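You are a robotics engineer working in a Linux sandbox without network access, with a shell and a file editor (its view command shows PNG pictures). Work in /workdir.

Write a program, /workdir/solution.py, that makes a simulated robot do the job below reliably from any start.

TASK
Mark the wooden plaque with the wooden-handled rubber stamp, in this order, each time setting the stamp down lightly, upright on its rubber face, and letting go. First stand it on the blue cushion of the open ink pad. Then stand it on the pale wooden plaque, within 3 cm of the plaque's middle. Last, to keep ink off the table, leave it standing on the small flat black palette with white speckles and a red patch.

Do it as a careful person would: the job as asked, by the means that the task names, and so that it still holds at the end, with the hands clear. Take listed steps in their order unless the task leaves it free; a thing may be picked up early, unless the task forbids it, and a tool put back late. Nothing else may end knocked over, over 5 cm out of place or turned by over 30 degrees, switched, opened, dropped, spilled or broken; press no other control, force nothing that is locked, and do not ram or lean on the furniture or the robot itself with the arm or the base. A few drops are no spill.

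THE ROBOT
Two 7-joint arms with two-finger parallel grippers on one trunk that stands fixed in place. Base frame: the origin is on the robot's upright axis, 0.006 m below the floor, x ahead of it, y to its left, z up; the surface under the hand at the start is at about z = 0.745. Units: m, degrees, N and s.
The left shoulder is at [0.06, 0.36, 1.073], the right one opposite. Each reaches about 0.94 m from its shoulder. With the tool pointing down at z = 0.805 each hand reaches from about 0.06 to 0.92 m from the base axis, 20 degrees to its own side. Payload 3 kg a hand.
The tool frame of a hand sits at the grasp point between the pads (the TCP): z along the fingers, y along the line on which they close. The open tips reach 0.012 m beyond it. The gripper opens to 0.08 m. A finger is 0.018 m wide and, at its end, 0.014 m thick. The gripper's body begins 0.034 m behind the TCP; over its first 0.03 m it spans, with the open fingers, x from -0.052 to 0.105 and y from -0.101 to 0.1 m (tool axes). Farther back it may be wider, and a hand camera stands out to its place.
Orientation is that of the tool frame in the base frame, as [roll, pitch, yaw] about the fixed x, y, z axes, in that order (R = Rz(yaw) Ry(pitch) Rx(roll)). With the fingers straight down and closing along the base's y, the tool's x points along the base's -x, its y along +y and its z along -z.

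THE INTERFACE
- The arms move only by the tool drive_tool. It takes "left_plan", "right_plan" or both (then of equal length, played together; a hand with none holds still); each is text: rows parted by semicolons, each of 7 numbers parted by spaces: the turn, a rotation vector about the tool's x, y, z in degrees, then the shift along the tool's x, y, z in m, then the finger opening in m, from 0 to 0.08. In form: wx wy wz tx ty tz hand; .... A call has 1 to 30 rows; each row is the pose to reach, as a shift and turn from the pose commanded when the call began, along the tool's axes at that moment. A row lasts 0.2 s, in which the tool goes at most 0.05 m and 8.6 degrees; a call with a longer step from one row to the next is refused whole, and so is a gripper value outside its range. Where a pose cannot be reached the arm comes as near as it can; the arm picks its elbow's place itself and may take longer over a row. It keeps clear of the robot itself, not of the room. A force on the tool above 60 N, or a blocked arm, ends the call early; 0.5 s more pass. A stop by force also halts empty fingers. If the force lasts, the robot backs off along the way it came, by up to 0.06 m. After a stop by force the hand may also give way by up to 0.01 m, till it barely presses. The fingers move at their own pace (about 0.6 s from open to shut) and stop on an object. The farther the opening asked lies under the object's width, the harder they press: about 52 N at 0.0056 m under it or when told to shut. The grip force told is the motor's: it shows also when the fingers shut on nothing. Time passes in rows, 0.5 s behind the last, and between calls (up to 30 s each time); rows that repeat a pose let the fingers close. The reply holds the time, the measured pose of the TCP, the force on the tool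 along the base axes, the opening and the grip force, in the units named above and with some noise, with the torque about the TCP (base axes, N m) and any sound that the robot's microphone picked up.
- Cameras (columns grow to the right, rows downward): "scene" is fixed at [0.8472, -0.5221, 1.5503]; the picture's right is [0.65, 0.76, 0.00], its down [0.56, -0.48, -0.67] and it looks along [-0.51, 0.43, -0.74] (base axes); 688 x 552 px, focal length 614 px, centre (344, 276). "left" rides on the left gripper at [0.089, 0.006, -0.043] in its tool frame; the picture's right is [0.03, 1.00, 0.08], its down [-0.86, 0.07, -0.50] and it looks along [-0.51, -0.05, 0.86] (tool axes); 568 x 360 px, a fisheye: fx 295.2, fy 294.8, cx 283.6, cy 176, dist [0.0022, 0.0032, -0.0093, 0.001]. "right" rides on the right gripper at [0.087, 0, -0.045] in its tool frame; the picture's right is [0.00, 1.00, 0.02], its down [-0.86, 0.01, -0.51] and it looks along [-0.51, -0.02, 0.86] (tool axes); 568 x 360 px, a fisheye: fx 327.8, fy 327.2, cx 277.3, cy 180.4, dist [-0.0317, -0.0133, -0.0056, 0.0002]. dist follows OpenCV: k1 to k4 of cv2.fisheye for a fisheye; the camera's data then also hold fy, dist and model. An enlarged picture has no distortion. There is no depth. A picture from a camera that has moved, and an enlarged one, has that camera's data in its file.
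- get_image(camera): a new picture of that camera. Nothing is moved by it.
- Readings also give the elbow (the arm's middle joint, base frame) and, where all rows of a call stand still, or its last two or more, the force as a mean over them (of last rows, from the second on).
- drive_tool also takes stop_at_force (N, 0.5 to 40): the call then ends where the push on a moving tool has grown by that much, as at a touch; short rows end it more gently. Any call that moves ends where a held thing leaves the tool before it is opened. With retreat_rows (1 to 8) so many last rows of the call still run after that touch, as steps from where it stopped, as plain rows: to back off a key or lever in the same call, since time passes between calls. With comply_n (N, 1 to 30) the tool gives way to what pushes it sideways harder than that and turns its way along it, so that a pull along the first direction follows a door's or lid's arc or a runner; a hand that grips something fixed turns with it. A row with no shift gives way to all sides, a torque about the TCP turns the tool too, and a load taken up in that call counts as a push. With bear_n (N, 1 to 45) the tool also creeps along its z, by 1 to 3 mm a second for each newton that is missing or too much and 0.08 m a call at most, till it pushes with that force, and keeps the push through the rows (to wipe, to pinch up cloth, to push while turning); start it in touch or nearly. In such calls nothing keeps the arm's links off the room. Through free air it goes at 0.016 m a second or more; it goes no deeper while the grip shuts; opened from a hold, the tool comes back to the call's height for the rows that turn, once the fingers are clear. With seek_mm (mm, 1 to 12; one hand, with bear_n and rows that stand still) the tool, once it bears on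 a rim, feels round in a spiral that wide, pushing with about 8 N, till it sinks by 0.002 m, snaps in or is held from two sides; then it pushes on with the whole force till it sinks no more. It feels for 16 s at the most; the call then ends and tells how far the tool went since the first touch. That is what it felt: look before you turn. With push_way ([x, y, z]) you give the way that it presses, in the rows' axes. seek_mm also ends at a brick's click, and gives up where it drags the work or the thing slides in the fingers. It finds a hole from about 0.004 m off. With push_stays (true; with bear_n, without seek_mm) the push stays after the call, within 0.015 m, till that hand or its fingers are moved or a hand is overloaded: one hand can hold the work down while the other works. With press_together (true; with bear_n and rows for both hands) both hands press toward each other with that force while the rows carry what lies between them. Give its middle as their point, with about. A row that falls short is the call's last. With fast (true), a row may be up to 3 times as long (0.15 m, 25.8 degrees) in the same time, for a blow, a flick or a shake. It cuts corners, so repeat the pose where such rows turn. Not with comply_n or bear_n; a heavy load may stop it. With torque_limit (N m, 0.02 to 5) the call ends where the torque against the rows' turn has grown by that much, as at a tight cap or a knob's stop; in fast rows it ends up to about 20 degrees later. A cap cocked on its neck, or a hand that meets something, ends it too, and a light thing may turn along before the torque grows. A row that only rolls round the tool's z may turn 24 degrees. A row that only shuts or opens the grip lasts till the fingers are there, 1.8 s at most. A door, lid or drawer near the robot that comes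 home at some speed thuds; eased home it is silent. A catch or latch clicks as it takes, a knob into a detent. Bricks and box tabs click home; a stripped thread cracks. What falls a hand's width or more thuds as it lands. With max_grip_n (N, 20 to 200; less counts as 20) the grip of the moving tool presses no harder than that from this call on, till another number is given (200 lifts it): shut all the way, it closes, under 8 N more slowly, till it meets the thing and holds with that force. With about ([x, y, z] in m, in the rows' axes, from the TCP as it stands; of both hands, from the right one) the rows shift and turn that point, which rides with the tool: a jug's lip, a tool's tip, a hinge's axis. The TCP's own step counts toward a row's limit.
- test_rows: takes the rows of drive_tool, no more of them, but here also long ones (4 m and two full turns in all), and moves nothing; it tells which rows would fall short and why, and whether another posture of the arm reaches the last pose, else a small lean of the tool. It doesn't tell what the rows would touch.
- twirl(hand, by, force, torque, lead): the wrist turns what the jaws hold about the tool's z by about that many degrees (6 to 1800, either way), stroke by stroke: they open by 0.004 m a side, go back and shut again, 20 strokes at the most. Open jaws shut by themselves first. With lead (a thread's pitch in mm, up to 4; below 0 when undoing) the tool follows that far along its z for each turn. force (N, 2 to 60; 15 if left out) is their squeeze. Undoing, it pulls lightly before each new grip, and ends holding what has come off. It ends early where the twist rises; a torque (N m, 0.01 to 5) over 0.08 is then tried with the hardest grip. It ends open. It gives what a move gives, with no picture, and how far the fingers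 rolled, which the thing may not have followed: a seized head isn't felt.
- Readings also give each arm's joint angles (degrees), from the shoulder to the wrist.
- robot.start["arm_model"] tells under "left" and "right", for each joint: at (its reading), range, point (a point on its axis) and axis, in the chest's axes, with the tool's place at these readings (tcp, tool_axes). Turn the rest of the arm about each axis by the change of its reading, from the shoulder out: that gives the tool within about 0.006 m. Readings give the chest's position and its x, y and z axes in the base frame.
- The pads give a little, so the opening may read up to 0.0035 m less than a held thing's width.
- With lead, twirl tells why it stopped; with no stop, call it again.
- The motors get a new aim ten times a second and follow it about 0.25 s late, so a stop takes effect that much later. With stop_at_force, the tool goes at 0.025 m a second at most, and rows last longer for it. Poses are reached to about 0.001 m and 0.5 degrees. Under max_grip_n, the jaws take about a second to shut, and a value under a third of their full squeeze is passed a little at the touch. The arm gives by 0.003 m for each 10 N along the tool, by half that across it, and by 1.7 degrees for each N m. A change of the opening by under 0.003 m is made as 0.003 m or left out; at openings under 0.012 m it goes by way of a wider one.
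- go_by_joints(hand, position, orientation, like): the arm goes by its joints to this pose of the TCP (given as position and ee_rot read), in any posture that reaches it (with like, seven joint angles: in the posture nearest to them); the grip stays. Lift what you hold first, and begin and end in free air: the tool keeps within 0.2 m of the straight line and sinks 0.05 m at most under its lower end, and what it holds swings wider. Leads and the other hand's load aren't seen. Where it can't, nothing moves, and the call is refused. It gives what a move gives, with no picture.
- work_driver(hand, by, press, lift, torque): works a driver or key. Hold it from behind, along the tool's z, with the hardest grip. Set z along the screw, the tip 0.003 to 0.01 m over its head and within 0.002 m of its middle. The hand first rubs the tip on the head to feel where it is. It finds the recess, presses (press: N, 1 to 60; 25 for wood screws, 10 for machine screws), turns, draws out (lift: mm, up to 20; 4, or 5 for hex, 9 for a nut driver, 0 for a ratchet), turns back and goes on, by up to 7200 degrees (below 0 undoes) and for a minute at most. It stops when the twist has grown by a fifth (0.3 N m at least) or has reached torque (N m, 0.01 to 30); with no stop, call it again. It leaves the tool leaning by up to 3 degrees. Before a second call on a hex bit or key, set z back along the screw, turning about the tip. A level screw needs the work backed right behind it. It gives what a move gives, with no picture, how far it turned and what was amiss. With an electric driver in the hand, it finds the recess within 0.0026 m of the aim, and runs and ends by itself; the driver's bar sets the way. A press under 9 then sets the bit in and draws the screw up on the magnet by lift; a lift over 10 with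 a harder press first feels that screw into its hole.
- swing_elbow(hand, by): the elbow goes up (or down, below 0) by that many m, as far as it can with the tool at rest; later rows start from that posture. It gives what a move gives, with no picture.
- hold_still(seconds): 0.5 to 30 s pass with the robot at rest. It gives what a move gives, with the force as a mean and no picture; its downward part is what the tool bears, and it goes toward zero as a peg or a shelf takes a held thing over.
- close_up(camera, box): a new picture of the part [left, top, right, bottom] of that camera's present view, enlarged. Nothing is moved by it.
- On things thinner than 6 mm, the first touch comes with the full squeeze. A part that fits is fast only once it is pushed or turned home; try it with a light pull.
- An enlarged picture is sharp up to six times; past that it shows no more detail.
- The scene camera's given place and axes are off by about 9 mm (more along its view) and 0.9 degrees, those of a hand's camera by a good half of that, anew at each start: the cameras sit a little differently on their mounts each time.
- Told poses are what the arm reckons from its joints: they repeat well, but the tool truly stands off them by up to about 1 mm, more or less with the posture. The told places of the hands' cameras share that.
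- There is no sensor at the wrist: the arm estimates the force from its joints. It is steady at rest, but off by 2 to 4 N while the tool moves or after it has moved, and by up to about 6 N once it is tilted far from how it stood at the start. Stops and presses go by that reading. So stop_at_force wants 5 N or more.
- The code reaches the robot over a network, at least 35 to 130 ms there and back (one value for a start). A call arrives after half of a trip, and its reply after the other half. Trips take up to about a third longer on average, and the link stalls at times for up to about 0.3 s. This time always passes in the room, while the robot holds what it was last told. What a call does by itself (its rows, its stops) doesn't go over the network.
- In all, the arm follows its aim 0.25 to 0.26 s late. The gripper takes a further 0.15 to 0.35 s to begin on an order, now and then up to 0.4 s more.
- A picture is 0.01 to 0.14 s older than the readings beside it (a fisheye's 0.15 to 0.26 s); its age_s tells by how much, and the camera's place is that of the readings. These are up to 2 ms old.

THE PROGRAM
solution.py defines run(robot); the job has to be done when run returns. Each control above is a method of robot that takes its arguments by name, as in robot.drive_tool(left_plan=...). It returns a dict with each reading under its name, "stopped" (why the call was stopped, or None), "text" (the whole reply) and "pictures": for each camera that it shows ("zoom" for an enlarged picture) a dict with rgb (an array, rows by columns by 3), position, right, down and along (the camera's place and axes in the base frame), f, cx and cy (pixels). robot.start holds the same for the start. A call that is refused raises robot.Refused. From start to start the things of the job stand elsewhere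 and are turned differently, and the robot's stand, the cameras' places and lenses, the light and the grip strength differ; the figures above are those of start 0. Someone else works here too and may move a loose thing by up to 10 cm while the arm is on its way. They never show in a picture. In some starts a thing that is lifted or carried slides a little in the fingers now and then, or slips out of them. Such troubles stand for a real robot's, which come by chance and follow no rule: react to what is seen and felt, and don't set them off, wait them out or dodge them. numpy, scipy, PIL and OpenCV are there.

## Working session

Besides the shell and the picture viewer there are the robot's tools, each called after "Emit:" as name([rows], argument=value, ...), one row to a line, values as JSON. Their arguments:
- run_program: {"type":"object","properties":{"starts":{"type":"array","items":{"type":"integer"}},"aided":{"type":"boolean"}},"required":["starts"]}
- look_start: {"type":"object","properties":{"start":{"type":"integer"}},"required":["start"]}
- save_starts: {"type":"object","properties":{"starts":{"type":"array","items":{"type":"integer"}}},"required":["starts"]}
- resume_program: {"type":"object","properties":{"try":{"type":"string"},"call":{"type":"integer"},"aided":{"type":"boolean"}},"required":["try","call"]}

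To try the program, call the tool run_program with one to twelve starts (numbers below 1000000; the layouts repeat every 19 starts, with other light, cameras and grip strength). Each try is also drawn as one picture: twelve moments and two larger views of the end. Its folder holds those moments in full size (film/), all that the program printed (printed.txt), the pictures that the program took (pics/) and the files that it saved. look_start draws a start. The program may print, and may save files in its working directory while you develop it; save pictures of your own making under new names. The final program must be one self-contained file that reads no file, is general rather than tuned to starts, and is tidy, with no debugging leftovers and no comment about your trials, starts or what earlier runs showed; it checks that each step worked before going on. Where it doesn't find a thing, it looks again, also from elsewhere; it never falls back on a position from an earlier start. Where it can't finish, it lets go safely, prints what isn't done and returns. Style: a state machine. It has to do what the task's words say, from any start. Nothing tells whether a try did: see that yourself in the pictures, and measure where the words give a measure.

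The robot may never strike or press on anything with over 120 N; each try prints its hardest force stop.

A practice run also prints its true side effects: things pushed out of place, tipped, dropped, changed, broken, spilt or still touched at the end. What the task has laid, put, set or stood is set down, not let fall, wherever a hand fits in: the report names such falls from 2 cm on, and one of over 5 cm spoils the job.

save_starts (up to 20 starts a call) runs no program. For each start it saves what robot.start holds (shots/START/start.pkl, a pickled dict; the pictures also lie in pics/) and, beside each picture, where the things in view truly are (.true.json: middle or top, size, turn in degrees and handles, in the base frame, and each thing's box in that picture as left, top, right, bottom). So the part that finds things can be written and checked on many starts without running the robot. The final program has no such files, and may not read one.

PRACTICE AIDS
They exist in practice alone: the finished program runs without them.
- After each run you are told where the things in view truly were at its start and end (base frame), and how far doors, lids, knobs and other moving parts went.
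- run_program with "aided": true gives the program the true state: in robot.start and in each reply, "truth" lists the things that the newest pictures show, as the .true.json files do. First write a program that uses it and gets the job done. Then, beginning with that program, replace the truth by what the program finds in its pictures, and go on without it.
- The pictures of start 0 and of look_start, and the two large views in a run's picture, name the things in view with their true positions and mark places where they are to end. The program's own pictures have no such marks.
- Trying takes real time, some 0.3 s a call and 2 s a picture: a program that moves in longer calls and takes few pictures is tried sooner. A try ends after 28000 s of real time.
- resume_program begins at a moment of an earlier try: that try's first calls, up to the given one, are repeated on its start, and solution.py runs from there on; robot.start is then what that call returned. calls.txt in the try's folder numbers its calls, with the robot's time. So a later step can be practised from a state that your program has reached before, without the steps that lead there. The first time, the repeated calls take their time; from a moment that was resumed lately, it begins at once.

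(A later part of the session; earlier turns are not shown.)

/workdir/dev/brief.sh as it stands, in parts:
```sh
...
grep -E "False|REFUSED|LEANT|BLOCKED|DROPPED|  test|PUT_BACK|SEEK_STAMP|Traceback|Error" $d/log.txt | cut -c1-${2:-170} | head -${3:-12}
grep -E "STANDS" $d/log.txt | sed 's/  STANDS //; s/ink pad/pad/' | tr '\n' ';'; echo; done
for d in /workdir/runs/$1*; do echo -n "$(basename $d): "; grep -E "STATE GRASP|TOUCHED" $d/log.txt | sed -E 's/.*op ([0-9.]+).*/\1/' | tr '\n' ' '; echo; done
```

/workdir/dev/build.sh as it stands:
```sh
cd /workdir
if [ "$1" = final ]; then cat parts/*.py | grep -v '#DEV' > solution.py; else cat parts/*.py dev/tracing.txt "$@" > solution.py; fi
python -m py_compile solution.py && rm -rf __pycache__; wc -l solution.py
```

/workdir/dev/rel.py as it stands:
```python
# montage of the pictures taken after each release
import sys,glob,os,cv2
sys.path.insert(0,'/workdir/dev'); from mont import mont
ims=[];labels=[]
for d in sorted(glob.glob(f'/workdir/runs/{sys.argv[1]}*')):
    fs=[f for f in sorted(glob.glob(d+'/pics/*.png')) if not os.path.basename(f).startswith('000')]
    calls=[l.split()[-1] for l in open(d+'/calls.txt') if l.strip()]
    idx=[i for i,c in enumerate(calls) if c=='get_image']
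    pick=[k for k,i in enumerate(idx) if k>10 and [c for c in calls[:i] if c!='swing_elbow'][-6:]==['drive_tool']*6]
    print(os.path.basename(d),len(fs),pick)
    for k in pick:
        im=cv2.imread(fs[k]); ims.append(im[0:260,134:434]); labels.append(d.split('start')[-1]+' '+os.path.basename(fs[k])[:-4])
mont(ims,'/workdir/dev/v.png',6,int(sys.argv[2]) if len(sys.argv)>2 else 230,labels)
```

Emit:
run_program(starts=[300,301,303,304,306,307,308,309,311,312])

```text
start 300: the program ran to its end; ended at 176 s after 97 calls; force stops 0; side effects: none; picture: runs/023_start300/film.png
truly, at the start (base frame, m): rubber stamp middle [0.543, -0.015, 0.785], turned -106.0 degrees; ink pad top [0.738, 0.203, 0.76], turned 94.0 degrees; wooden plaque middle [0.568, -0.245, 0.754], turned 48.0 degrees; black paint palette middle [0.701, 0.038, 0.751], turned -143.0 degrees; embosser lever middle [0.791, 0.376, 0.889], turned to -65.0 degrees (shut -65.0, open 0.0); foiled card token middle [0.664, 0.318, 0.748], turned -102.0 degrees; ink pad middle [0.702, 0.2, 0.754], turned 94.0 degrees; foiled card token middle [0.771, 0.291, 0.748], turned -64.0 degrees; paint pot middle [0.673, -0.136, 0.766], turned -116.0 degrees; yellow bowl middle [0.678, -0.301, 0.765], turned -123.0 degrees; paint brush middle [0.768, -0.199, 0.751], turned 7.0 degrees; varnish pot middle [0.948, 0.311, 0.768], turned -40.0 degrees; bead jar middle [0.816, -0.284, 0.793], turned -110.0 degrees; index card middle [0.687, -0.451, 0.746], its own corners [[0.642, -0.392, 0.746], [0.656, -0.518, 0.746], [0.731, -0.51, 0.746], [0.718, -0.384, 0.746]], 100% lying open; desk fan vanes middle [0.978, 0.065, 1.011], turned to 0.0 degrees (shut 0.0, open 180.0); water jar middle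 [0.836, -0.043, 0.788], turned -32.0 degrees
truly, at the end (base frame, m): rubber stamp middle [0.699, 0.039, 0.795], turned -67.0 degrees; ink pad top [0.738, 0.203, 0.76], turned 94.0 degrees; wooden plaque middle [0.568, -0.245, 0.754], turned 48.0 degrees; black paint palette middle [0.701, 0.038, 0.751], turned -143.0 degrees
truly, parts that move: embosser lever turns from -65 (shut) to 0 (open) degrees: -65 at the start, -65 to -65 on the way, -65 at the end; desk fan vanes turns from 0 (shut) to 180 (open) degrees: 0 at the start, 0 to 0 on the way, 0 at the end; desk fan speed dial turns from 0 (shut) to 120 (open) degrees: 0 at the start, 0 to 0 on the way, 0 at the end; glue gun trigger slides from 0 (shut) to 12 (open) mm: -0 at the start, -0 to -0 on the way, -0 at the end; kitchen scale tare button slides from 0 (shut) to 2 (open) mm: -0 at the start, -0 to -0 on the way, -0 at the end
The stamp stands on the ink pad.
The stamp stands on the plaque.
The stamp stands on the palette.

start 301: the program ran to its end; ended at 189 s after 111 calls; force stops 0; side effects: none; picture: runs/023_start301/film.png
truly, at the start (base frame, m): rubber stamp middle [0.491, 0.168, 0.77], turned -77.0 degrees; ink pad top [0.332, 0.223, 0.745], turned -65.0 degrees; wooden plaque middle [0.481, -0.244, 0.739], turned 14.0 degrees; black paint palette middle [0.603, 0.168, 0.736], turned -39.0 degrees; paint brush middle [0.648, -0.118, 0.737], turned -18.0 degrees; paint pot middle [0.658, -0.035, 0.751], turned -71.0 degrees; embosser lever middle [0.725, 0.434, 0.874], turned to -65.0 degrees (shut -65.0, open 0.0); bead jar middle [0.776, -0.192, 0.779], turned -79.0 degrees; yellow bowl middle [0.657, -0.248, 0.75], turned -89.0 degrees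; water jar middle [0.774, -0.004, 0.774], turned -92.0 degrees; foiled card token middle [0.647, 0.302, 0.733], turned -89.0 degrees; foiled card token middle [0.575, 0.385, 0.733], turned -42.0 degrees; bottle cap middle [0.807, -0.372, 0.905], turned -61.0 degrees; ink pad middle [0.365, 0.238, 0.74], turned -65.0 degrees; crayon stub middle [0.842, -0.248, 0.736], turned -77.0 degrees; water bottle middle [0.807, -0.372, 0.82], turned -61.0 degrees
truly, at the end (base frame, m): rubber stamp middle [0.603, 0.168, 0.78], turned -128.0 degrees; ink pad top [0.332, 0.223, 0.746], turned -65.0 degrees; wooden plaque middle [0.481, -0.244, 0.739], turned 14.0 degrees; black paint palette middle [0.603, 0.168, 0.736], turned -39.0 degrees; ink pad middle [0.365, 0.238, 0.74], turned -65.0 degrees; foiled card token middle [0.575, 0.385, 0.733], turned -42.0 degrees
truly, parts that move: embosser lever turns from -65 (shut) to 0 (open) degrees: -65 at the start, -65 to -65 on the way, -65 at the end; desk fan vanes turns from 0 (shut) to 180 (open) degrees: 0 at the start, 0 to 0 on the way, 0 at the end; glue gun trigger slides from 0 (shut) to 12 (open) mm: -0 at the start, -0 to -0 on the way, -0 at the end; desk fan speed dial turns from 0 (shut) to 120 (open) degrees: 0 at the start, 0 to 0 on the way, 0 at the end; kitchen scale tare button slides from 0 (shut) to 2 (open) mm: -0 at the start, -0 to -0 on the way, -0 at the end
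The stamp stands on the ink pad.
The stamp stands on the plaque.
The stamp stands on the palette.

start 303: the program ran to its end; ended at 176 s after 95 calls; force stops 0; side effects: none; picture: runs/023_start303/film.png
truly, at the start (base frame, m): rubber stamp middle [0.406, -0.028, 0.775], turned -83.0 degrees; ink pad top [0.473, 0.191, 0.75], turned 172.0 degrees; wooden plaque middle [0.382, -0.356, 0.744], turned 150.0 degrees; black paint palette middle [0.652, -0.075, 0.74], turned 177.0 degrees; embosser lever middle [0.785, 0.239, 0.878], turned to -65.0 degrees (shut -65.0, open 0.0); foiled card token middle [0.626, 0.152, 0.738], turned -65.0 degrees; ink pad middle [0.468, 0.156, 0.744], turned 172.0 degrees; paint pot middle [0.584, -0.257, 0.756], turned -86.0 degrees; yellow bowl middle [0.582, -0.429, 0.756], turned -84.0 degrees; foiled card token middle [0.777, 0.126, 0.738], turned -70.0 degrees; paint brush middle [0.696, -0.316, 0.741], turned 13.0 degrees; bead jar middle [0.733, -0.381, 0.783], turned -95.0 degrees; index card middle [0.594, -0.572, 0.736], its own corners [[0.556, -0.509, 0.736], [0.556, -0.636, 0.736], [0.632, -0.636, 0.736], [0.632, -0.509, 0.736]], 100% lying open; water jar middle [0.781, -0.223, 0.778], turned -102.0 degrees; varnish pot middle [0.898, 0.092, 0.758], turned -77.0 degrees; bottle cap middle [0.8, -0.57, 0.909], turned -95.0 degrees
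truly, at the end (base frame, m): rubber stamp middle [0.653, -0.075, 0.784], turned -73.0 degrees; ink pad top [0.473, 0.191, 0.75], turned 172.0 degrees; wooden plaque middle [0.382, -0.356, 0.744], turned 150.0 degrees; black paint palette middle [0.652, -0.075, 0.74], turned 177.0 degrees; ink pad middle [0.468, 0.156, 0.744], turned 172.0 degrees; yellow bowl middle [0.582, -0.429, 0.756], turned -84.0 degrees
truly, parts that move: embosser lever turns from -65 (shut) to 0 (open) degrees: -65 at the start, -65 to -65 on the way, -65 at the end; glue gun trigger slides from 0 (shut) to 12 (open) mm: -0 at the start, -0 to -0 on the way, -0 at the end; desk fan vanes turns from 0 (shut) to 180 (open) degrees: 0 at the start, 0 to 0 on the way, 0 at the end; desk fan speed dial turns from 0 (shut) to 120 (open) degrees: 0 at the start, 0 to 0 on the way, 0 at the end; kitchen scale tare button slides from 0 (shut) to 2 (open) mm: -0 at the start, -0 to -0 on the way, -0 at the end
The stamp stands on the ink pad.
The stamp stands on the plaque.
The stamp stands on the palette.

start 304: the program ran to its end; ended at 176 s after 100 calls; force stops 0; side effects: none; picture: runs/023_start304/film.png
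truly, at the start (base frame, m): rubber stamp middle [0.565, 0.014, 0.784], turned -72.0 degrees; ink pad top [0.417, 0.238, 0.759], turned 45.0 degrees; wooden plaque middle [0.43, -0.385, 0.753], turned -81.0 degrees; black paint palette middle [0.661, -0.019, 0.75], turned -148.0 degrees; embosser lever middle [0.786, 0.277, 0.888], turned to -65.0 degrees (shut -65.0, open 0.0); paint brush middle [0.666, -0.278, 0.751], turned -16.0 degrees; yellow bowl middle [0.661, -0.398, 0.765], turned -151.0 degrees; foiled card token middle [0.655, 0.162, 0.747], turned -104.0 degrees; paint pot middle [0.635, -0.161, 0.765], turned -110.0 degrees; foiled card token middle [0.763, 0.137, 0.747], turned -134.0 degrees; water bottle middle [0.74, -0.473, 0.834], turned -127.0 degrees; water jar middle [0.754, -0.192, 0.788], turned -115.0 degrees; bead jar middle [0.779, -0.363, 0.793], turned -92.0 degrees; index card middle [0.614, -0.538, 0.746], its own corners [[0.574, -0.476, 0.746], [0.577, -0.603, 0.746], [0.653, -0.601, 0.746], [0.65, -0.474, 0.746]], 100% lying open; ink pad middle [0.391, 0.264, 0.754], turned 45.0 degrees; desk fan vanes middle [0.947, -0.048, 1.011], turned to 0.0 degrees (shut 0.0, open 180.0)
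truly, at the end (base frame, m): rubber stamp middle [0.66, -0.021, 0.794], turned 127.0 degrees; ink pad top [0.417, 0.238, 0.76], turned 45.0 degrees; wooden plaque middle [0.43, -0.385, 0.753], turned -81.0 degrees; black paint palette middle [0.661, -0.019, 0.75], turned -148.0 degrees; ink pad middle [0.391, 0.264, 0.754], turned 45.0 degrees
truly, parts that move: embosser lever turns from -65 (shut) to 0 (open) degrees: -65 at the start, -65 to -65 on the way, -65 at the end; desk fan vanes turns from 0 (shut) to 180 (open) degrees: 0 at the start, 0 to 0 on the way, 0 at the end; glue gun trigger slides from 0 (shut) to 12 (open) mm: -0 at the start, -0 to -0 on the way, -0 at the end; desk fan speed dial turns from 0 (shut) to 120 (open) degrees: 0 at the start, 0 to 0 on the way, 0 at the end; kitchen scale tare button slides from 0 (shut) to 2 (open) mm: -0 at the start, -0 to -0 on the way, -0 at the end
The stamp stands on the ink pad.
The stamp stands on the plaque.
The stamp stands on the palette.

start 306: the program ran to its end; ended at 175 s after 102 calls; force stops 0; side effects: none; picture: runs/023_start306/film.png
truly, at the start (base frame, m): rubber stamp middle [0.373, -0.077, 0.787], turned -96.0 degrees; ink pad top [0.39, 0.29, 0.762], turned -161.0 degrees; wooden plaque middle [0.395, -0.187, 0.756], turned 101.0 degrees; black paint palette middle [0.643, -0.051, 0.752], turned -24.0 degrees; yellow bowl middle [0.648, -0.4, 0.767], turned -57.0 degrees; paint pot middle [0.706, -0.237, 0.768], turned -67.0 degrees; paint brush middle [0.692, -0.302, 0.753], turned -6.0 degrees; embosser lever middle [0.779, 0.263, 0.89], turned to -65.0 degrees (shut -65.0, open 0.0); ink pad middle [0.402, 0.256, 0.756], turned -161.0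 degrees; foiled card token middle [0.666, 0.234, 0.75], turned -100.0 degrees; water jar middle [0.804, -0.166, 0.79], turned -90.0 degrees; foiled card token middle [0.765, 0.175, 0.75], turned -130.0 degrees; bead jar middle [0.81, -0.404, 0.795], turned -125.0 degrees; index card middle [0.658, -0.561, 0.748], its own corners [[0.615, -0.501, 0.748], [0.626, -0.627, 0.748], [0.701, -0.621, 0.748], [0.691, -0.494, 0.748]], 100% lying open; water bottle middle [0.772, -0.523, 0.837], turned -128.0 degrees
truly, at the end (base frame, m): rubber stamp middle [0.642, -0.05, 0.796], turned -102.0 degrees; ink pad top [0.39, 0.29, 0.762], turned -161.0 degrees; wooden plaque middle [0.395, -0.187, 0.756], turned 101.0 degrees; black paint palette middle [0.643, -0.051, 0.752], turned -24.0 degrees; ink pad middle [0.402, 0.256, 0.756], turned -161.0 degrees
truly, parts that move: embosser lever turns from -65 (shut) to 0 (open) degrees: -65 at the start, -65 to -65 on the way, -65 at the end; desk fan vanes turns from 0 (shut) to 180 (open) degrees: 0 at the start, 0 to 0 on the way, 0 at the end; desk fan speed dial turns from 0 (shut) to 120 (open) degrees: 0 at the start, 0 to 0 on the way, 0 at the end; kitchen scale tare button slides from 0 (shut) to 2 (open) mm: -0 at the start, -0 to -0 on the way, -0 at the end
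The stamp stands on the ink pad.
The stamp stands on the plaque.
The stamp stands on the palette.

start 307: the program ran to its end; ended at 176 s after 96 calls; force stops 0; side effects: none; picture: runs/023_start307/film.png
truly, at the start (base frame, m): rubber stamp middle [0.45, -0.063, 0.77], turned -113.0 degrees; ink pad top [0.629, 0.163, 0.745], turned 113.0 degrees; wooden plaque middle [0.537, -0.162, 0.739], turned -140.0 degrees; black paint palette middle [0.719, -0.026, 0.736], turned -69.0 degrees; ink pad middle [0.595, 0.149, 0.739], turned 113.0 degrees; foiled card token middle [0.742, 0.142, 0.733], turned -74.0 degrees; embosser lever middle [0.86, 0.253, 0.874], turned to -65.0 degrees (shut -65.0, open 0.0); foiled card token middle [0.826, 0.181, 0.733], turned -87.0 degrees; paint brush middle [0.689, -0.24, 0.737], turned -9.0 degrees; paint pot middle [0.714, -0.179, 0.751], turned -118.0 degrees; yellow bowl middle [0.691, -0.391, 0.751], turned -63.0 degrees; bead jar middle [0.818, -0.36, 0.779], turned -55.0 degrees; water jar middle [0.848, -0.221, 0.774], turned -63.0 degrees; index card middle [0.62, -0.545, 0.732], its own corners [[0.586, -0.479, 0.732], [0.578, -0.606, 0.732], [0.654, -0.611, 0.732], [0.662, -0.484, 0.732]], 100% lying open; varnish pot middle [0.972, 0.126, 0.754], turned -60.0 degrees; bottle cap middle [0.813, -0.553, 0.905], turned -45.0 degrees
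truly, at the end (base frame, m): rubber stamp middle [0.719, -0.026, 0.78], turned -153.0 degrees; ink pad top [0.629, 0.163, 0.746], turned 113.0 degrees; wooden plaque middle [0.537, -0.162, 0.739], turned -140.0 degrees; black paint palette middle [0.719, -0.026, 0.736], turned -69.0 degrees
truly, parts that move: embosser lever turns from -65 (shut) to 0 (open) degrees: -65 at the start, -65 to -65 on the way, -65 at the end; glue gun trigger slides from 0 (shut) to 12 (open) mm: -0 at the start, -0 to -0 on the way, -0 at the end; desk fan vanes turns from 0 (shut) to 180 (open) degrees: 0 at the start, 0 to 0 on the way, 0 at the end; desk fan speed dial turns from 0 (shut) to 120 (open) degrees: 0 at the start, 0 to 0 on the way, 0 at the end; kitchen scale tare button slides from 0 (shut) to 2 (open) mm: -0 at the start, -0 to -0 on the way, -0 at the end
The stamp stands on the ink pad.
The stamp stands on the plaque.
The stamp stands on the palette.

start 308: the program ran to its end; ended at 176 s after 95 calls; force stops 0; side effects: none; picture: runs/023_start308/film.png
truly, at the start (base frame, m): rubber stamp middle [0.525, -0.076, 0.782], turned -89.0 degrees; ink pad top [0.564, 0.056, 0.757], turned -63.0 degrees; wooden plaque middle [0.613, -0.372, 0.751], turned 91.0 degrees; black paint palette middle [0.747, -0.042, 0.748], turned 50.0 degrees; ink pad middle [0.596, 0.072, 0.751], turned -63.0 degrees; paint pot middle [0.771, -0.268, 0.763], turned -123.0 degrees; yellow bowl middle [0.745, -0.465, 0.762], turned -107.0 degrees; foiled card token middle [0.739, 0.168, 0.745], turned -142.0 degrees; paint brush middle [0.796, -0.336, 0.748], turned 0.0 degrees; bead jar middle [0.84, -0.4, 0.79], turned -102.0 degrees; index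 card middle [0.699, -0.599, 0.743], its own corners [[0.661, -0.535, 0.743], [0.661, -0.662, 0.743], [0.737, -0.662, 0.743], [0.737, -0.535, 0.743]], 100% lying open
truly, at the end (base frame, m): rubber stamp middle [0.747, -0.043, 0.792], turned -45.0 degrees; ink pad top [0.564, 0.056, 0.757], turned -63.0 degrees; wooden plaque middle [0.613, -0.372, 0.751], turned 91.0 degrees; black paint palette middle [0.748, -0.041, 0.748], turned 50.0 degrees
truly, parts that move: embosser lever turns from -65 (shut) to 0 (open) degrees: -65 at the start, -65 to -65 on the way, -65 at the end; desk fan speed dial turns from 0 (shut) to 120 (open) degrees: 0 at the start, 0 to 0 on the way, 0 at the end; kitchen scale tare button slides from 0 (shut) to 2 (open) mm: -0 at the start, -0 to -0 on the way, -0 at the end; desk fan vanes turns from 0 (shut) to 180 (open) degrees: 0 at the start, 0 to 0 on the way, 0 at the end
The stamp stands on the ink pad.
The stamp stands on the plaque.
The stamp stands on the palette.

start 309: the program ran to its end; ended at 177 s after 104 calls; force stops 0; side effects: none; picture: runs/023_start309/film.png
truly, at the start (base frame, m): rubber stamp middle [0.618, -0.05, 0.774], turned -101.0 degrees; ink pad top [0.609, 0.294, 0.749], turned -97.0 degrees; wooden plaque middle [0.572, -0.342, 0.743], turned 57.0 degrees; black paint palette middle [0.689, -0.089, 0.74], turned 149.0 degrees; ink pad middle [0.645, 0.29, 0.743], turned -97.0 degrees; foiled card token middle [0.72, 0.114, 0.737], turned -153.0 degrees; foiled card token middle [0.794, 0.086, 0.737], turned -80.0 degrees; paint pot middle [0.767, -0.212, 0.755], turned -132.0 degrees; yellow bowl middle [0.681, -0.428, 0.754], turned -107.0 degrees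; embosser lever middle [0.895, 0.213, 0.878], turned to -65.0 degrees (shut -65.0, open 0.0); paint brush middle [0.769, -0.284, 0.74], turned -11.0 degrees; bottle cap middle [0.812, -0.526, 0.908], turned -130.0 degrees; water jar middle [0.865, -0.212, 0.777], turned -38.0 degrees; bead jar middle [0.823, -0.409, 0.782], turned -68.0 degrees
truly, at the end (base frame, m): rubber stamp middle [0.689, -0.09, 0.783], turned -122.0 degrees; ink pad top [0.609, 0.294, 0.749], turned -97.0 degrees; wooden plaque middle [0.572, -0.342, 0.743], turned 57.0 degrees; black paint palette middle [0.689, -0.089, 0.74], turned 149.0 degrees
truly, parts that move: embosser lever turns from -65 (shut) to 0 (open) degrees: -65 at the start, -65 to -65 on the way, -65 at the end; desk fan speed dial turns from 0 (shut) to 120 (open) degrees: 0 at the start, 0 to 0 on the way, 0 at the end; desk fan vanes turns from 0 (shut) to 180 (open) degrees: 0 at the start, 0 to 0 on the way, 0 at the end
The stamp stands on the ink pad.
The stamp stands on the plaque.
The stamp stands on the palette.

start 311: the program ran to its end; ended at 235 s after 126 calls; force stops 0; side effects: none; picture: runs/023_start311/film.png
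truly, at the start (base frame, m): rubber stamp middle [0.353, -0.21, 0.776], turned -74.0 degrees; ink pad top [0.419, 0.188, 0.751], turned 121.0 degrees; wooden plaque middle [0.447, -0.122, 0.745], turned 127.0 degrees; black paint palette middle [0.565, -0.052, 0.741], turned 99.0 degrees; embosser lever middle [0.724, 0.349, 0.879], turned to -65.0 degrees (shut -65.0, open 0.0); foiled card token middle [0.655, 0.206, 0.739], turned -130.0 degrees; foiled card token middle [0.596, 0.278, 0.739], turned -98.0 degrees; desk fan vanes middle [0.918, 0.043, 1.002], turned to 0.0 degrees (shut 0.0, open 180.0); varnish pot middle [0.807, 0.25, 0.759], turned -104.0 degrees; yellow bowl middle [0.653, -0.289, 0.756], turned -123.0 degrees; paint brush middle [0.653, -0.205, 0.742], turned 21.0 degrees; paint pot middle [0.673, -0.134, 0.757], turned -85.0 degrees; ink pad middle [0.388, 0.169, 0.745], turned 121.0 degrees; desk fan speed dial middle [0.89, 0.04, 0.784], turned to 0.0 degrees (shut 0.0, open 120.0); water jar middle [0.75, -0.084, 0.779], turned -49.0 degrees; bead jar middle [0.764, -0.326, 0.784], turned -98.0 degrees
truly, at the end (base frame, m): rubber stamp middle [0.564, -0.053, 0.785], turned 3.0 degrees; ink pad top [0.419, 0.188, 0.751], turned 121.0 degrees; wooden plaque middle [0.447, -0.122, 0.745], turned 127.0 degrees; black paint palette middle [0.565, -0.052, 0.741], turned 99.0 degrees; ink pad middle [0.388, 0.169, 0.745], turned 121.0 degrees; foiled card token middle [0.596, 0.278, 0.739], turned -98.0 degrees
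truly, parts that move: embosser lever turns from -65 (shut) to 0 (open) degrees: -65 at the start, -65 to -65 on the way, -65 at the end; desk fan vanes turns from 0 (shut) to 180 (open) degrees: 0 at the start, 0 to 0 on the way, 0 at the end; desk fan speed dial turns from 0 (shut) to 120 (open) degrees: 0 at the start, 0 to 0 on the way, 0 at the end; glue gun trigger slides from 0 (shut) to 12 (open) mm: -0 at the start, -0 to -0 on the way, -0 at the end
The stamp stands on the ink pad.
The stamp stands on the plaque.
The stamp stands on the palette.

start 312: the program ran to its end; ended at 303 s after 184 calls; force stops 0; side effects: none; picture: runs/023_start312/film.png
truly, at the start (base frame, m): rubber stamp middle [0.337, 0.059, 0.77], turned -80.0 degrees; ink pad top [0.498, 0.168, 0.745], turned 42.0 degrees; wooden plaque middle [0.32, -0.145, 0.739], turned -167.0 degrees; black paint palette middle [0.613, -0.042, 0.736], turned 17.0 degrees; paint pot middle [0.536, -0.18, 0.751], turned -51.0 degrees; embosser lever middle [0.762, 0.248, 0.874], turned to -65.0 degrees (shut -65.0, open 0.0); paint brush middle [0.649, -0.301, 0.736], turned 6.0 degrees; water jar middle [0.752, -0.214, 0.774], turned -125.0 degrees; yellow bowl middle [0.504, -0.39, 0.751], turned -125.0 degrees; bead jar middle [0.682, -0.39, 0.779], turned -110.0 degrees; ink pad middle [0.474, 0.194, 0.739], turned 42.0 degrees; foiled card token middle [0.733, 0.177, 0.733], turned -93.0 degrees; foiled card token middle [0.635, 0.118, 0.733], turned -49.0 degrees; desk fan vanes middle [0.893, -0.09, 0.996], turned to 0.0 degrees (shut 0.0, open 180.0); desk fan speed dial middle [0.865, -0.086, 0.778], turned to 0.0 degrees (shut 0.0, open 120.0); crayon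 stub middle [0.747, -0.438, 0.735], turned -97.0 degrees
truly, at the end (base frame, m): rubber stamp middle [0.323, -0.147, 0.786], turned -167.0 degrees; ink pad top [0.498, 0.168, 0.745], turned 42.0 degrees; wooden plaque middle [0.32, -0.145, 0.739], turned -167.0 degrees; black paint palette middle [0.613, -0.042, 0.736], turned 17.0 degrees; yellow bowl middle [0.504, -0.39, 0.751], turned -125.0 degrees; index card middle [0.517, -0.548, 0.731], its own corners [[0.483, -0.482, 0.731], [0.475, -0.609, 0.731], [0.551, -0.614, 0.731], [0.559, -0.487, 0.731]], 100% lying open; ink pad middle [0.474, 0.194, 0.739], turned 42.0 degrees; bottle cap middle [0.707, -0.559, 0.905], turned -74.0 degrees; glue stick cap middle [0.63, -0.62, 0.809], turned -104.0 degrees
truly, parts that move: embosser lever turns from -65 (shut) to 0 (open) degrees: -65 at the start, -65 to -65 on the way, -65 at the end; desk fan vanes turns from 0 (shut) to 180 (open) degrees: 0 at the start, 0 to 0 on the way, 0 at the end; desk fan speed dial turns from 0 (shut) to 120 (open) degrees: 0 at the start, 0 to 0 on the way, 0 at the end; glue gun trigger slides from 0 (shut) to 12 (open) mm: -0 at the start, -0 to -0 on the way, -0 at the end; kitchen scale tare button slides from 0 (shut) to 2 (open) mm: -0 at the start, -0 to -0 on the way, -0 at the end; small spray bottle trigger turns from 0 (shut) to 20 (open) degrees: -0 at the start, -0 to -0 on the way, -0 at the end
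The stamp stands on the ink pad.
Not done: standing the stamp on the plaque, then the palette (the stamp cannot be found).
```

```bash
cd /workdir && python dev/rel.py 023 220
```

```text
023_start300 22 [13, 17, 21]
023_start301 22 [13, 17, 21]
023_start303 22 [13, 17, 21]
023_start304 22 [13, 17, 21]
023_start306 22 [13, 17, 21]
023_start307 22 [13, 17, 21]
023_start308 22 [13, 17, 21]
023_start309 22 [13, 17, 21]
023_start311 27 [13, 17, 26]
023_start312 51 [13, 17]
```

View /workdir/dev/v.png

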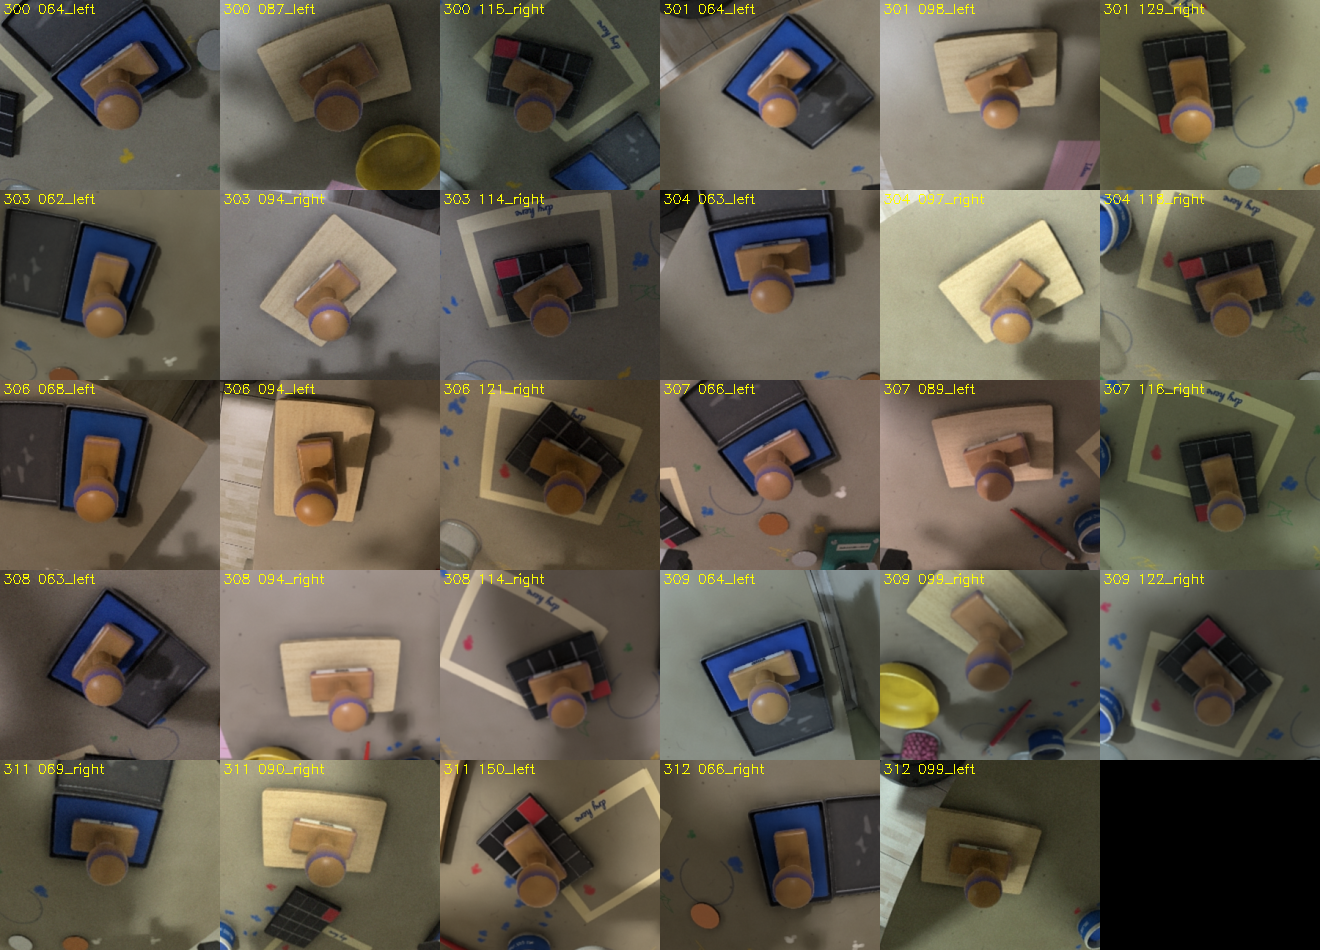

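```bash
cd /workdir && cat dev/data2.py; sh dev/build.sh
```

```text
from data import *
def job_of(run):
    d='/workdir/runs/'+run; L=pickle.load(open(d+'/log.pkl','rb')); fs=[f for f in sorted(glob.glob(d+'/pics/*.png')) if '/000_' not in f][-len(L['pics']):]
    j=Job.__new__(Job); j.places={}; j.planner=None; j.table_z=L['z']; j.table_colours=L['tc']; V=[]
    for e,f in zip(L['pics'],fs):
        e['pic']['rgb']=cv2.imread(f)[...,::-1].copy(); assert int(e['pic']['rgb'].sum())==e['sum']
        v=View(e['cam'],e['pic']); v.correct(L['fix'][e['cam']]); v.ignore([Pose(*e['tool']).place(b) for b in finger_bodies(e['op'])]); v.T=e['T']; v.tool=Pose(*e['tool']); V.append(v)
    for s in STATIONS: assert j.spot(s,V[:10]),s.name
    j.planner=Planner(j.prepared(V[:10]),j.table_z)
    return j,V
1262 solution.py
```

Emit:
run_program(starts=[311,312], aided=true)

```text
start 311: the program ran to its end; ended at 185 s after 100 calls; force stops 0; side effects: none; picture: runs/024_start311/film.png
truly, at the start (base frame, m): rubber stamp middle [0.353, -0.21, 0.776], turned -74.0 degrees; ink pad top [0.419, 0.188, 0.751], turned 121.0 degrees; wooden plaque middle [0.447, -0.122, 0.745], turned 127.0 degrees; black paint palette middle [0.565, -0.052, 0.741], turned 99.0 degrees; embosser lever middle [0.724, 0.349, 0.879], turned to -65.0 degrees (shut -65.0, open 0.0); foiled card token middle [0.655, 0.206, 0.739], turned -130.0 degrees; foiled card token middle [0.596, 0.278, 0.739], turned -98.0 degrees; desk fan vanes middle [0.918, 0.043, 1.002], turned to 0.0 degrees (shut 0.0, open 180.0); varnish pot middle [0.807, 0.25, 0.759], turned -104.0 degrees; yellow bowl middle [0.653, -0.289, 0.756], turned -123.0 degrees; paint brush middle [0.653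, -0.205, 0.742], turned 21.0 degrees; paint pot middle [0.673, -0.134, 0.757], turned -85.0 degrees; ink pad middle [0.388, 0.169, 0.745], turned 121.0 degrees; desk fan speed dial middle [0.89, 0.04, 0.784], turned to 0.0 degrees (shut 0.0, open 120.0); water jar middle [0.75, -0.084, 0.779], turned -49.0 degrees; bead jar middle [0.764, -0.326, 0.784], turned -98.0 degrees
truly, at the end (base frame, m): rubber stamp middle [0.564, -0.051, 0.785], turned -3.0 degrees; ink pad top [0.419, 0.188, 0.751], turned 121.0 degrees; wooden plaque middle [0.447, -0.122, 0.745], turned 127.0 degrees; black paint palette middle [0.566, -0.053, 0.741], turned 99.0 degrees; ink pad middle [0.388, 0.169, 0.745], turned 121.0 degrees; embosser lever middle [0.724, 0.349, 0.879], turned to -65.0 degrees (shut -65.0, open 0.0); foiled card token middle [0.596, 0.278, 0.739], turned -98.0 degrees
truly, parts that move: embosser lever turns from -65 (shut) to 0 (open) degrees: -65 at the start, -65 to -65 on the way, -65 at the end; desk fan vanes turns from 0 (shut) to 180 (open) degrees: 0 at the start, 0 to 0 on the way, 0 at the end; desk fan speed dial turns from 0 (shut) to 120 (open) degrees: 0 at the start, 0 to 0 on the way, 0 at the end; glue gun trigger slides from 0 (shut) to 12 (open) mm: -0 at the start, -0 to -0 on the way, -0 at the end
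The stamp stands on the ink pad.
The stamp stands on the plaque.
The stamp stands on the palette.

start 312: the program ran to its end; ended at 526 s after 321 calls; force stops 0; side effects: none; picture: runs/024_start312/film.png
truly, at the start (base frame, m): rubber stamp middle [0.337, 0.059, 0.77], turned -80.0 degrees; ink pad top [0.498, 0.168, 0.745], turned 42.0 degrees; wooden plaque middle [0.32, -0.145, 0.739], turned -167.0 degrees; black paint palette middle [0.613, -0.042, 0.736], turned 17.0 degrees; paint pot middle [0.536, -0.18, 0.751], turned -51.0 degrees; embosser lever middle [0.762, 0.248, 0.874], turned to -65.0 degrees (shut -65.0, open 0.0); paint brush middle [0.649, -0.301, 0.736], turned 6.0 degrees; water jar middle [0.752, -0.214, 0.774], turned -125.0 degrees; yellow bowl middle [0.504, -0.39, 0.751], turned -125.0 degrees; bead jar middle [0.682, -0.39, 0.779], turned -110.0 degrees; ink pad middle [0.474, 0.194, 0.739], turned 42.0 degrees; foiled card token middle [0.733, 0.177, 0.733], turned -93.0 degrees; foiled card token middle [0.635, 0.118, 0.733], turned -49.0 degrees; desk fan vanes middle [0.893, -0.09, 0.996], turned to 0.0 degrees (shut 0.0, open 180.0); desk fan speed dial middle [0.865, -0.086, 0.778], turned to 0.0 degrees (shut 0.0, open 120.0); crayon stub middle [0.747, -0.438, 0.735], turned -97.0 degrees
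truly, at the end (base frame, m): rubber stamp middle [0.613, -0.041, 0.779], turned -85.0 degrees; ink pad top [0.498, 0.168, 0.745], turned 42.0 degrees; wooden plaque middle [0.32, -0.145, 0.739], turned -167.0 degrees; black paint palette middle [0.613, -0.042, 0.736], turned 17.0 degrees; yellow bowl middle [0.504, -0.39, 0.751], turned -125.0 degrees; index card middle [0.517, -0.548, 0.731], its own corners [[0.483, -0.482, 0.731], [0.475, -0.609, 0.731], [0.551, -0.614, 0.731], [0.559, -0.487, 0.731]], 100% lying open; ink pad middle [0.474, 0.194, 0.739], turned 42.0 degrees; bottle cap middle [0.707, -0.559, 0.905], turned -74.0 degrees; glue stick cap middle [0.63, -0.62, 0.809], turned -104.0 degrees
truly, parts that move: embosser lever turns from -65 (shut) to 0 (open) degrees: -65 at the start, -65 to -65 on the way, -65 at the end; desk fan vanes turns from 0 (shut) to 180 (open) degrees: 0 at the start, 0 to 0 on the way, 0 at the end; desk fan speed dial turns from 0 (shut) to 120 (open) degrees: 0 at the start, 0 to 0 on the way, 0 at the end; glue gun trigger slides from 0 (shut) to 12 (open) mm: -0 at the start, -0 to -0 on the way, -0 at the end; kitchen scale tare button slides from 0 (shut) to 2 (open) mm: -0 at the start, -0 to -0 on the way, -0 at the end
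The stamp stands on the ink pad.
The stamp stands on the plaque.
The stamp stands on the palette.
```

```bash
cd /workdir && sh dev/build.sh final; for s in 311 312; do grep -E "TRACK|SPOT|HELD|DROP|BLOCK|END" runs/024_start$s/log.txt | sed 's/  */ /g' | cut -c1-130; done
```

```text
1207 solution.py
 SPOT ink pad True 10 [0.421 0.187 0.737] yaw 121 lean 0 0.97/1.00
 SPOT plaque True 10 [ 0.448 -0.121 0.737] yaw 127 lean 0 0.94/0.98
 SPOT palette True 10 [ 0.564 -0.052 0.737] yaw 8 lean 0 0.86/0.90 0.63/0.71 0.61/0.37
 SPOT stamp True 10 [ 0.355 -0.206 0.737] yaw -78 lean 0 0.80/0.96 0.80/0.96 0.80/0.92
 TRACK True [ 0.353 -0.208 0.737] yaw -74 lean 0 0.75/0.93
 TRACK True [ 0.353 -0.208 0.737] yaw -74 lean 0 0.73/0.93
 HELD [0.42 0.189 0.781] yaw -53 lean 2 0.88/0.96 used [0.42 0.187 0.783] yaw -53 lean 0
 SPOT ink pad True 1 [0.418 0.189 0.737] yaw 121 lean 0 0.54/0.99
 TRACK True [0.419 0.19 0.751] yaw -60 lean 0 0.90/0.96
 SPOT ink pad True 1 [0.419 0.189 0.737] yaw 121 lean 0 0.38/1.00
 TRACK True [0.419 0.19 0.751] yaw -60 lean 0 0.90/0.92
 TRACK True [0.418 0.19 0.751] yaw -60 lean 0 0.82/0.95
 HELD [ 0.448 -0.119 0.781] yaw -57 lean 2 0.72/0.96 used [ 0.448 -0.121 0.783] yaw -57 lean 0
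 SPOT plaque True 1 [ 0.448 -0.12 0.737] yaw 127 lean 0 0.61/0.98
 TRACK True [ 0.448 -0.12 0.753] yaw -61 lean 0 0.68/0.93
 SPOT plaque True 1 [ 0.447 -0.121 0.737] yaw 127 lean 0 0.57/1.00
 TRACK True [ 0.449 -0.12 0.753] yaw -63 lean 0 0.65/0.72
 TRACK True [ 0.449 -0.121 0.753] yaw -62 lean 0 0.56/0.61
 HELD [ 0.564 -0.051 0.778] yaw 176 lean 0 0.74/0.86 used [ 0.564 -0.051 0.782] yaw -4 lean 0
 SPOT palette True 1 [ 0.563 -0.051 0.737] yaw 9 lean 0 0.48/0.99
 TRACK True [ 0.563 -0.05 0.747] yaw -4 lean 0 0.75/0.93
 SPOT palette True 1 [ 0.564 -0.051 0.737] yaw 9 lean 0 0.34/0.89 0.40/0.55
END done 3 transfers 3 t 184.8 elbows [0.371, -0.3921]
 SPOT ink pad True 10 [0.498 0.167 0.731] yaw 42 lean 0 0.93/1.00
 SPOT plaque True 10 [ 0.322 -0.145 0.731] yaw 13 lean 0 0.89/0.91
 SPOT palette True 10 [ 0.612 -0.041 0.731] yaw 107 lean 0 0.89/0.97 0.62/0.46 0.65/0.41
 SPOT stamp True 10 [0.337 0.059 0.731] yaw -80 lean 0 0.91/0.98 0.91/0.98 0.76/0.58
 TRACK True [0.336 0.06 0.731] yaw -80 lean 0 0.87/1.00
 TRACK True [0.336 0.06 0.731] yaw -80 lean 0 0.85/0.99
 HELD [0.501 0.169 0.772] yaw -139 lean 3 0.85/0.97 used [0.498 0.167 0.776] yaw -139 lean 0
 SPOT ink pad True 1 [0.498 0.168 0.731] yaw 42 lean 0 0.39/0.99
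 TRACK True [0.498 0.169 0.745] yaw -138 lean 0 0.88/1.00
 SPOT ink pad True 1 [0.498 0.168 0.731] yaw 42 lean 0 0.33/1.00
 TRACK True [0.497 0.168 0.745] yaw -139 lean 0 0.87/0.90
 TRACK True [0.497 0.169 0.745] yaw -139 lean 0 0.83/0.92
 HELD [ 0.322 -0.147 0.784] yaw 14 lean 2 0.50/0.72 used [ 0.322 -0.146 0.775] yaw -166 lean 1
 SPOT plaque True 1 [ 0.321 -0.146 0.731] yaw 13 lean 0 0.46/0.93
 TRACK False [ 0.322 -0.148 0.747] yaw 13 lean 0 0.47/0.71
 SPOT stamp False 3 [ 0.321 -0.145 0.747] yaw -167 lean 0 0.58/0.68 0.58/0.68 0.58/0.67
 SPOT stamp False 10 [ 0.321 -0.145 0.747] yaw -167 lean 0 0.62/0.67 0.62/0.67 0.62/0.67
 SPOT stamp False 10 [ 0.321 -0.145 0.747] yaw -167 lean 0 0.58/0.73 0.58/0.73 0.58/0.73
 SPOT stamp True 10 [ 0.322 -0.146 0.747] yaw -167 lean 0 0.61/0.75 0.61/0.74 0.61/0.74
 SPOT plaque True 10 [ 0.325 -0.144 0.731] yaw 13 lean 0 0.47/0.85
 TRACK True [ 0.322 -0.147 0.747] yaw 17 lean 0 0.49/0.74
 TRACK False [ 0.322 -0.147 0.747] yaw 18 lean 0 0.47/0.68
 SPOT stamp False 3 [ 0.322 -0.147 0.747] yaw 17 lean 0 0.58/0.63 0.58/0.62 0.58/0.62
 SPOT stamp False 10 [ 0.322 -0.147 0.747] yaw 17 lean 0 0.63/0.63 0.63/0.63 0.62/0.63
 SPOT stamp False 10 [ 0.322 -0.147 0.747] yaw 17 lean 0 0.59/0.75 0.59/0.70 0.59/0.69
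 SPOT stamp True 10 [ 0.323 -0.146 0.747] yaw -166 lean 0 0.62/0.78 0.62/0.77 0.62/0.77
 TRACK True [ 0.322 -0.148 0.747] yaw 17 lean 0 0.50/0.76
 TRACK True [ 0.322 -0.147 0.747] yaw 19 lean 0 0.49/0.63
 HELD [ 0.612 -0.039 0.773] yaw -85 lean 1 0.76/0.86 used [ 0.611 -0.039 0.776] yaw 95 lean 0
 SPOT palette True 1 [ 0.612 -0.04 0.731] yaw 107 lean 0 0.58/0.93 0.49/0.58 0.23/0.47
 TRACK True [ 0.613 -0.041 0.741] yaw -85 lean 0 0.73/0.87
 SPOT palette True 1 [ 0.612 -0.041 0.731] yaw 107 lean 0 0.29/0.94 0.41/0.35
END done 3 transfers 4 t 526.2 elbows [0.3742, -0.4108]
```

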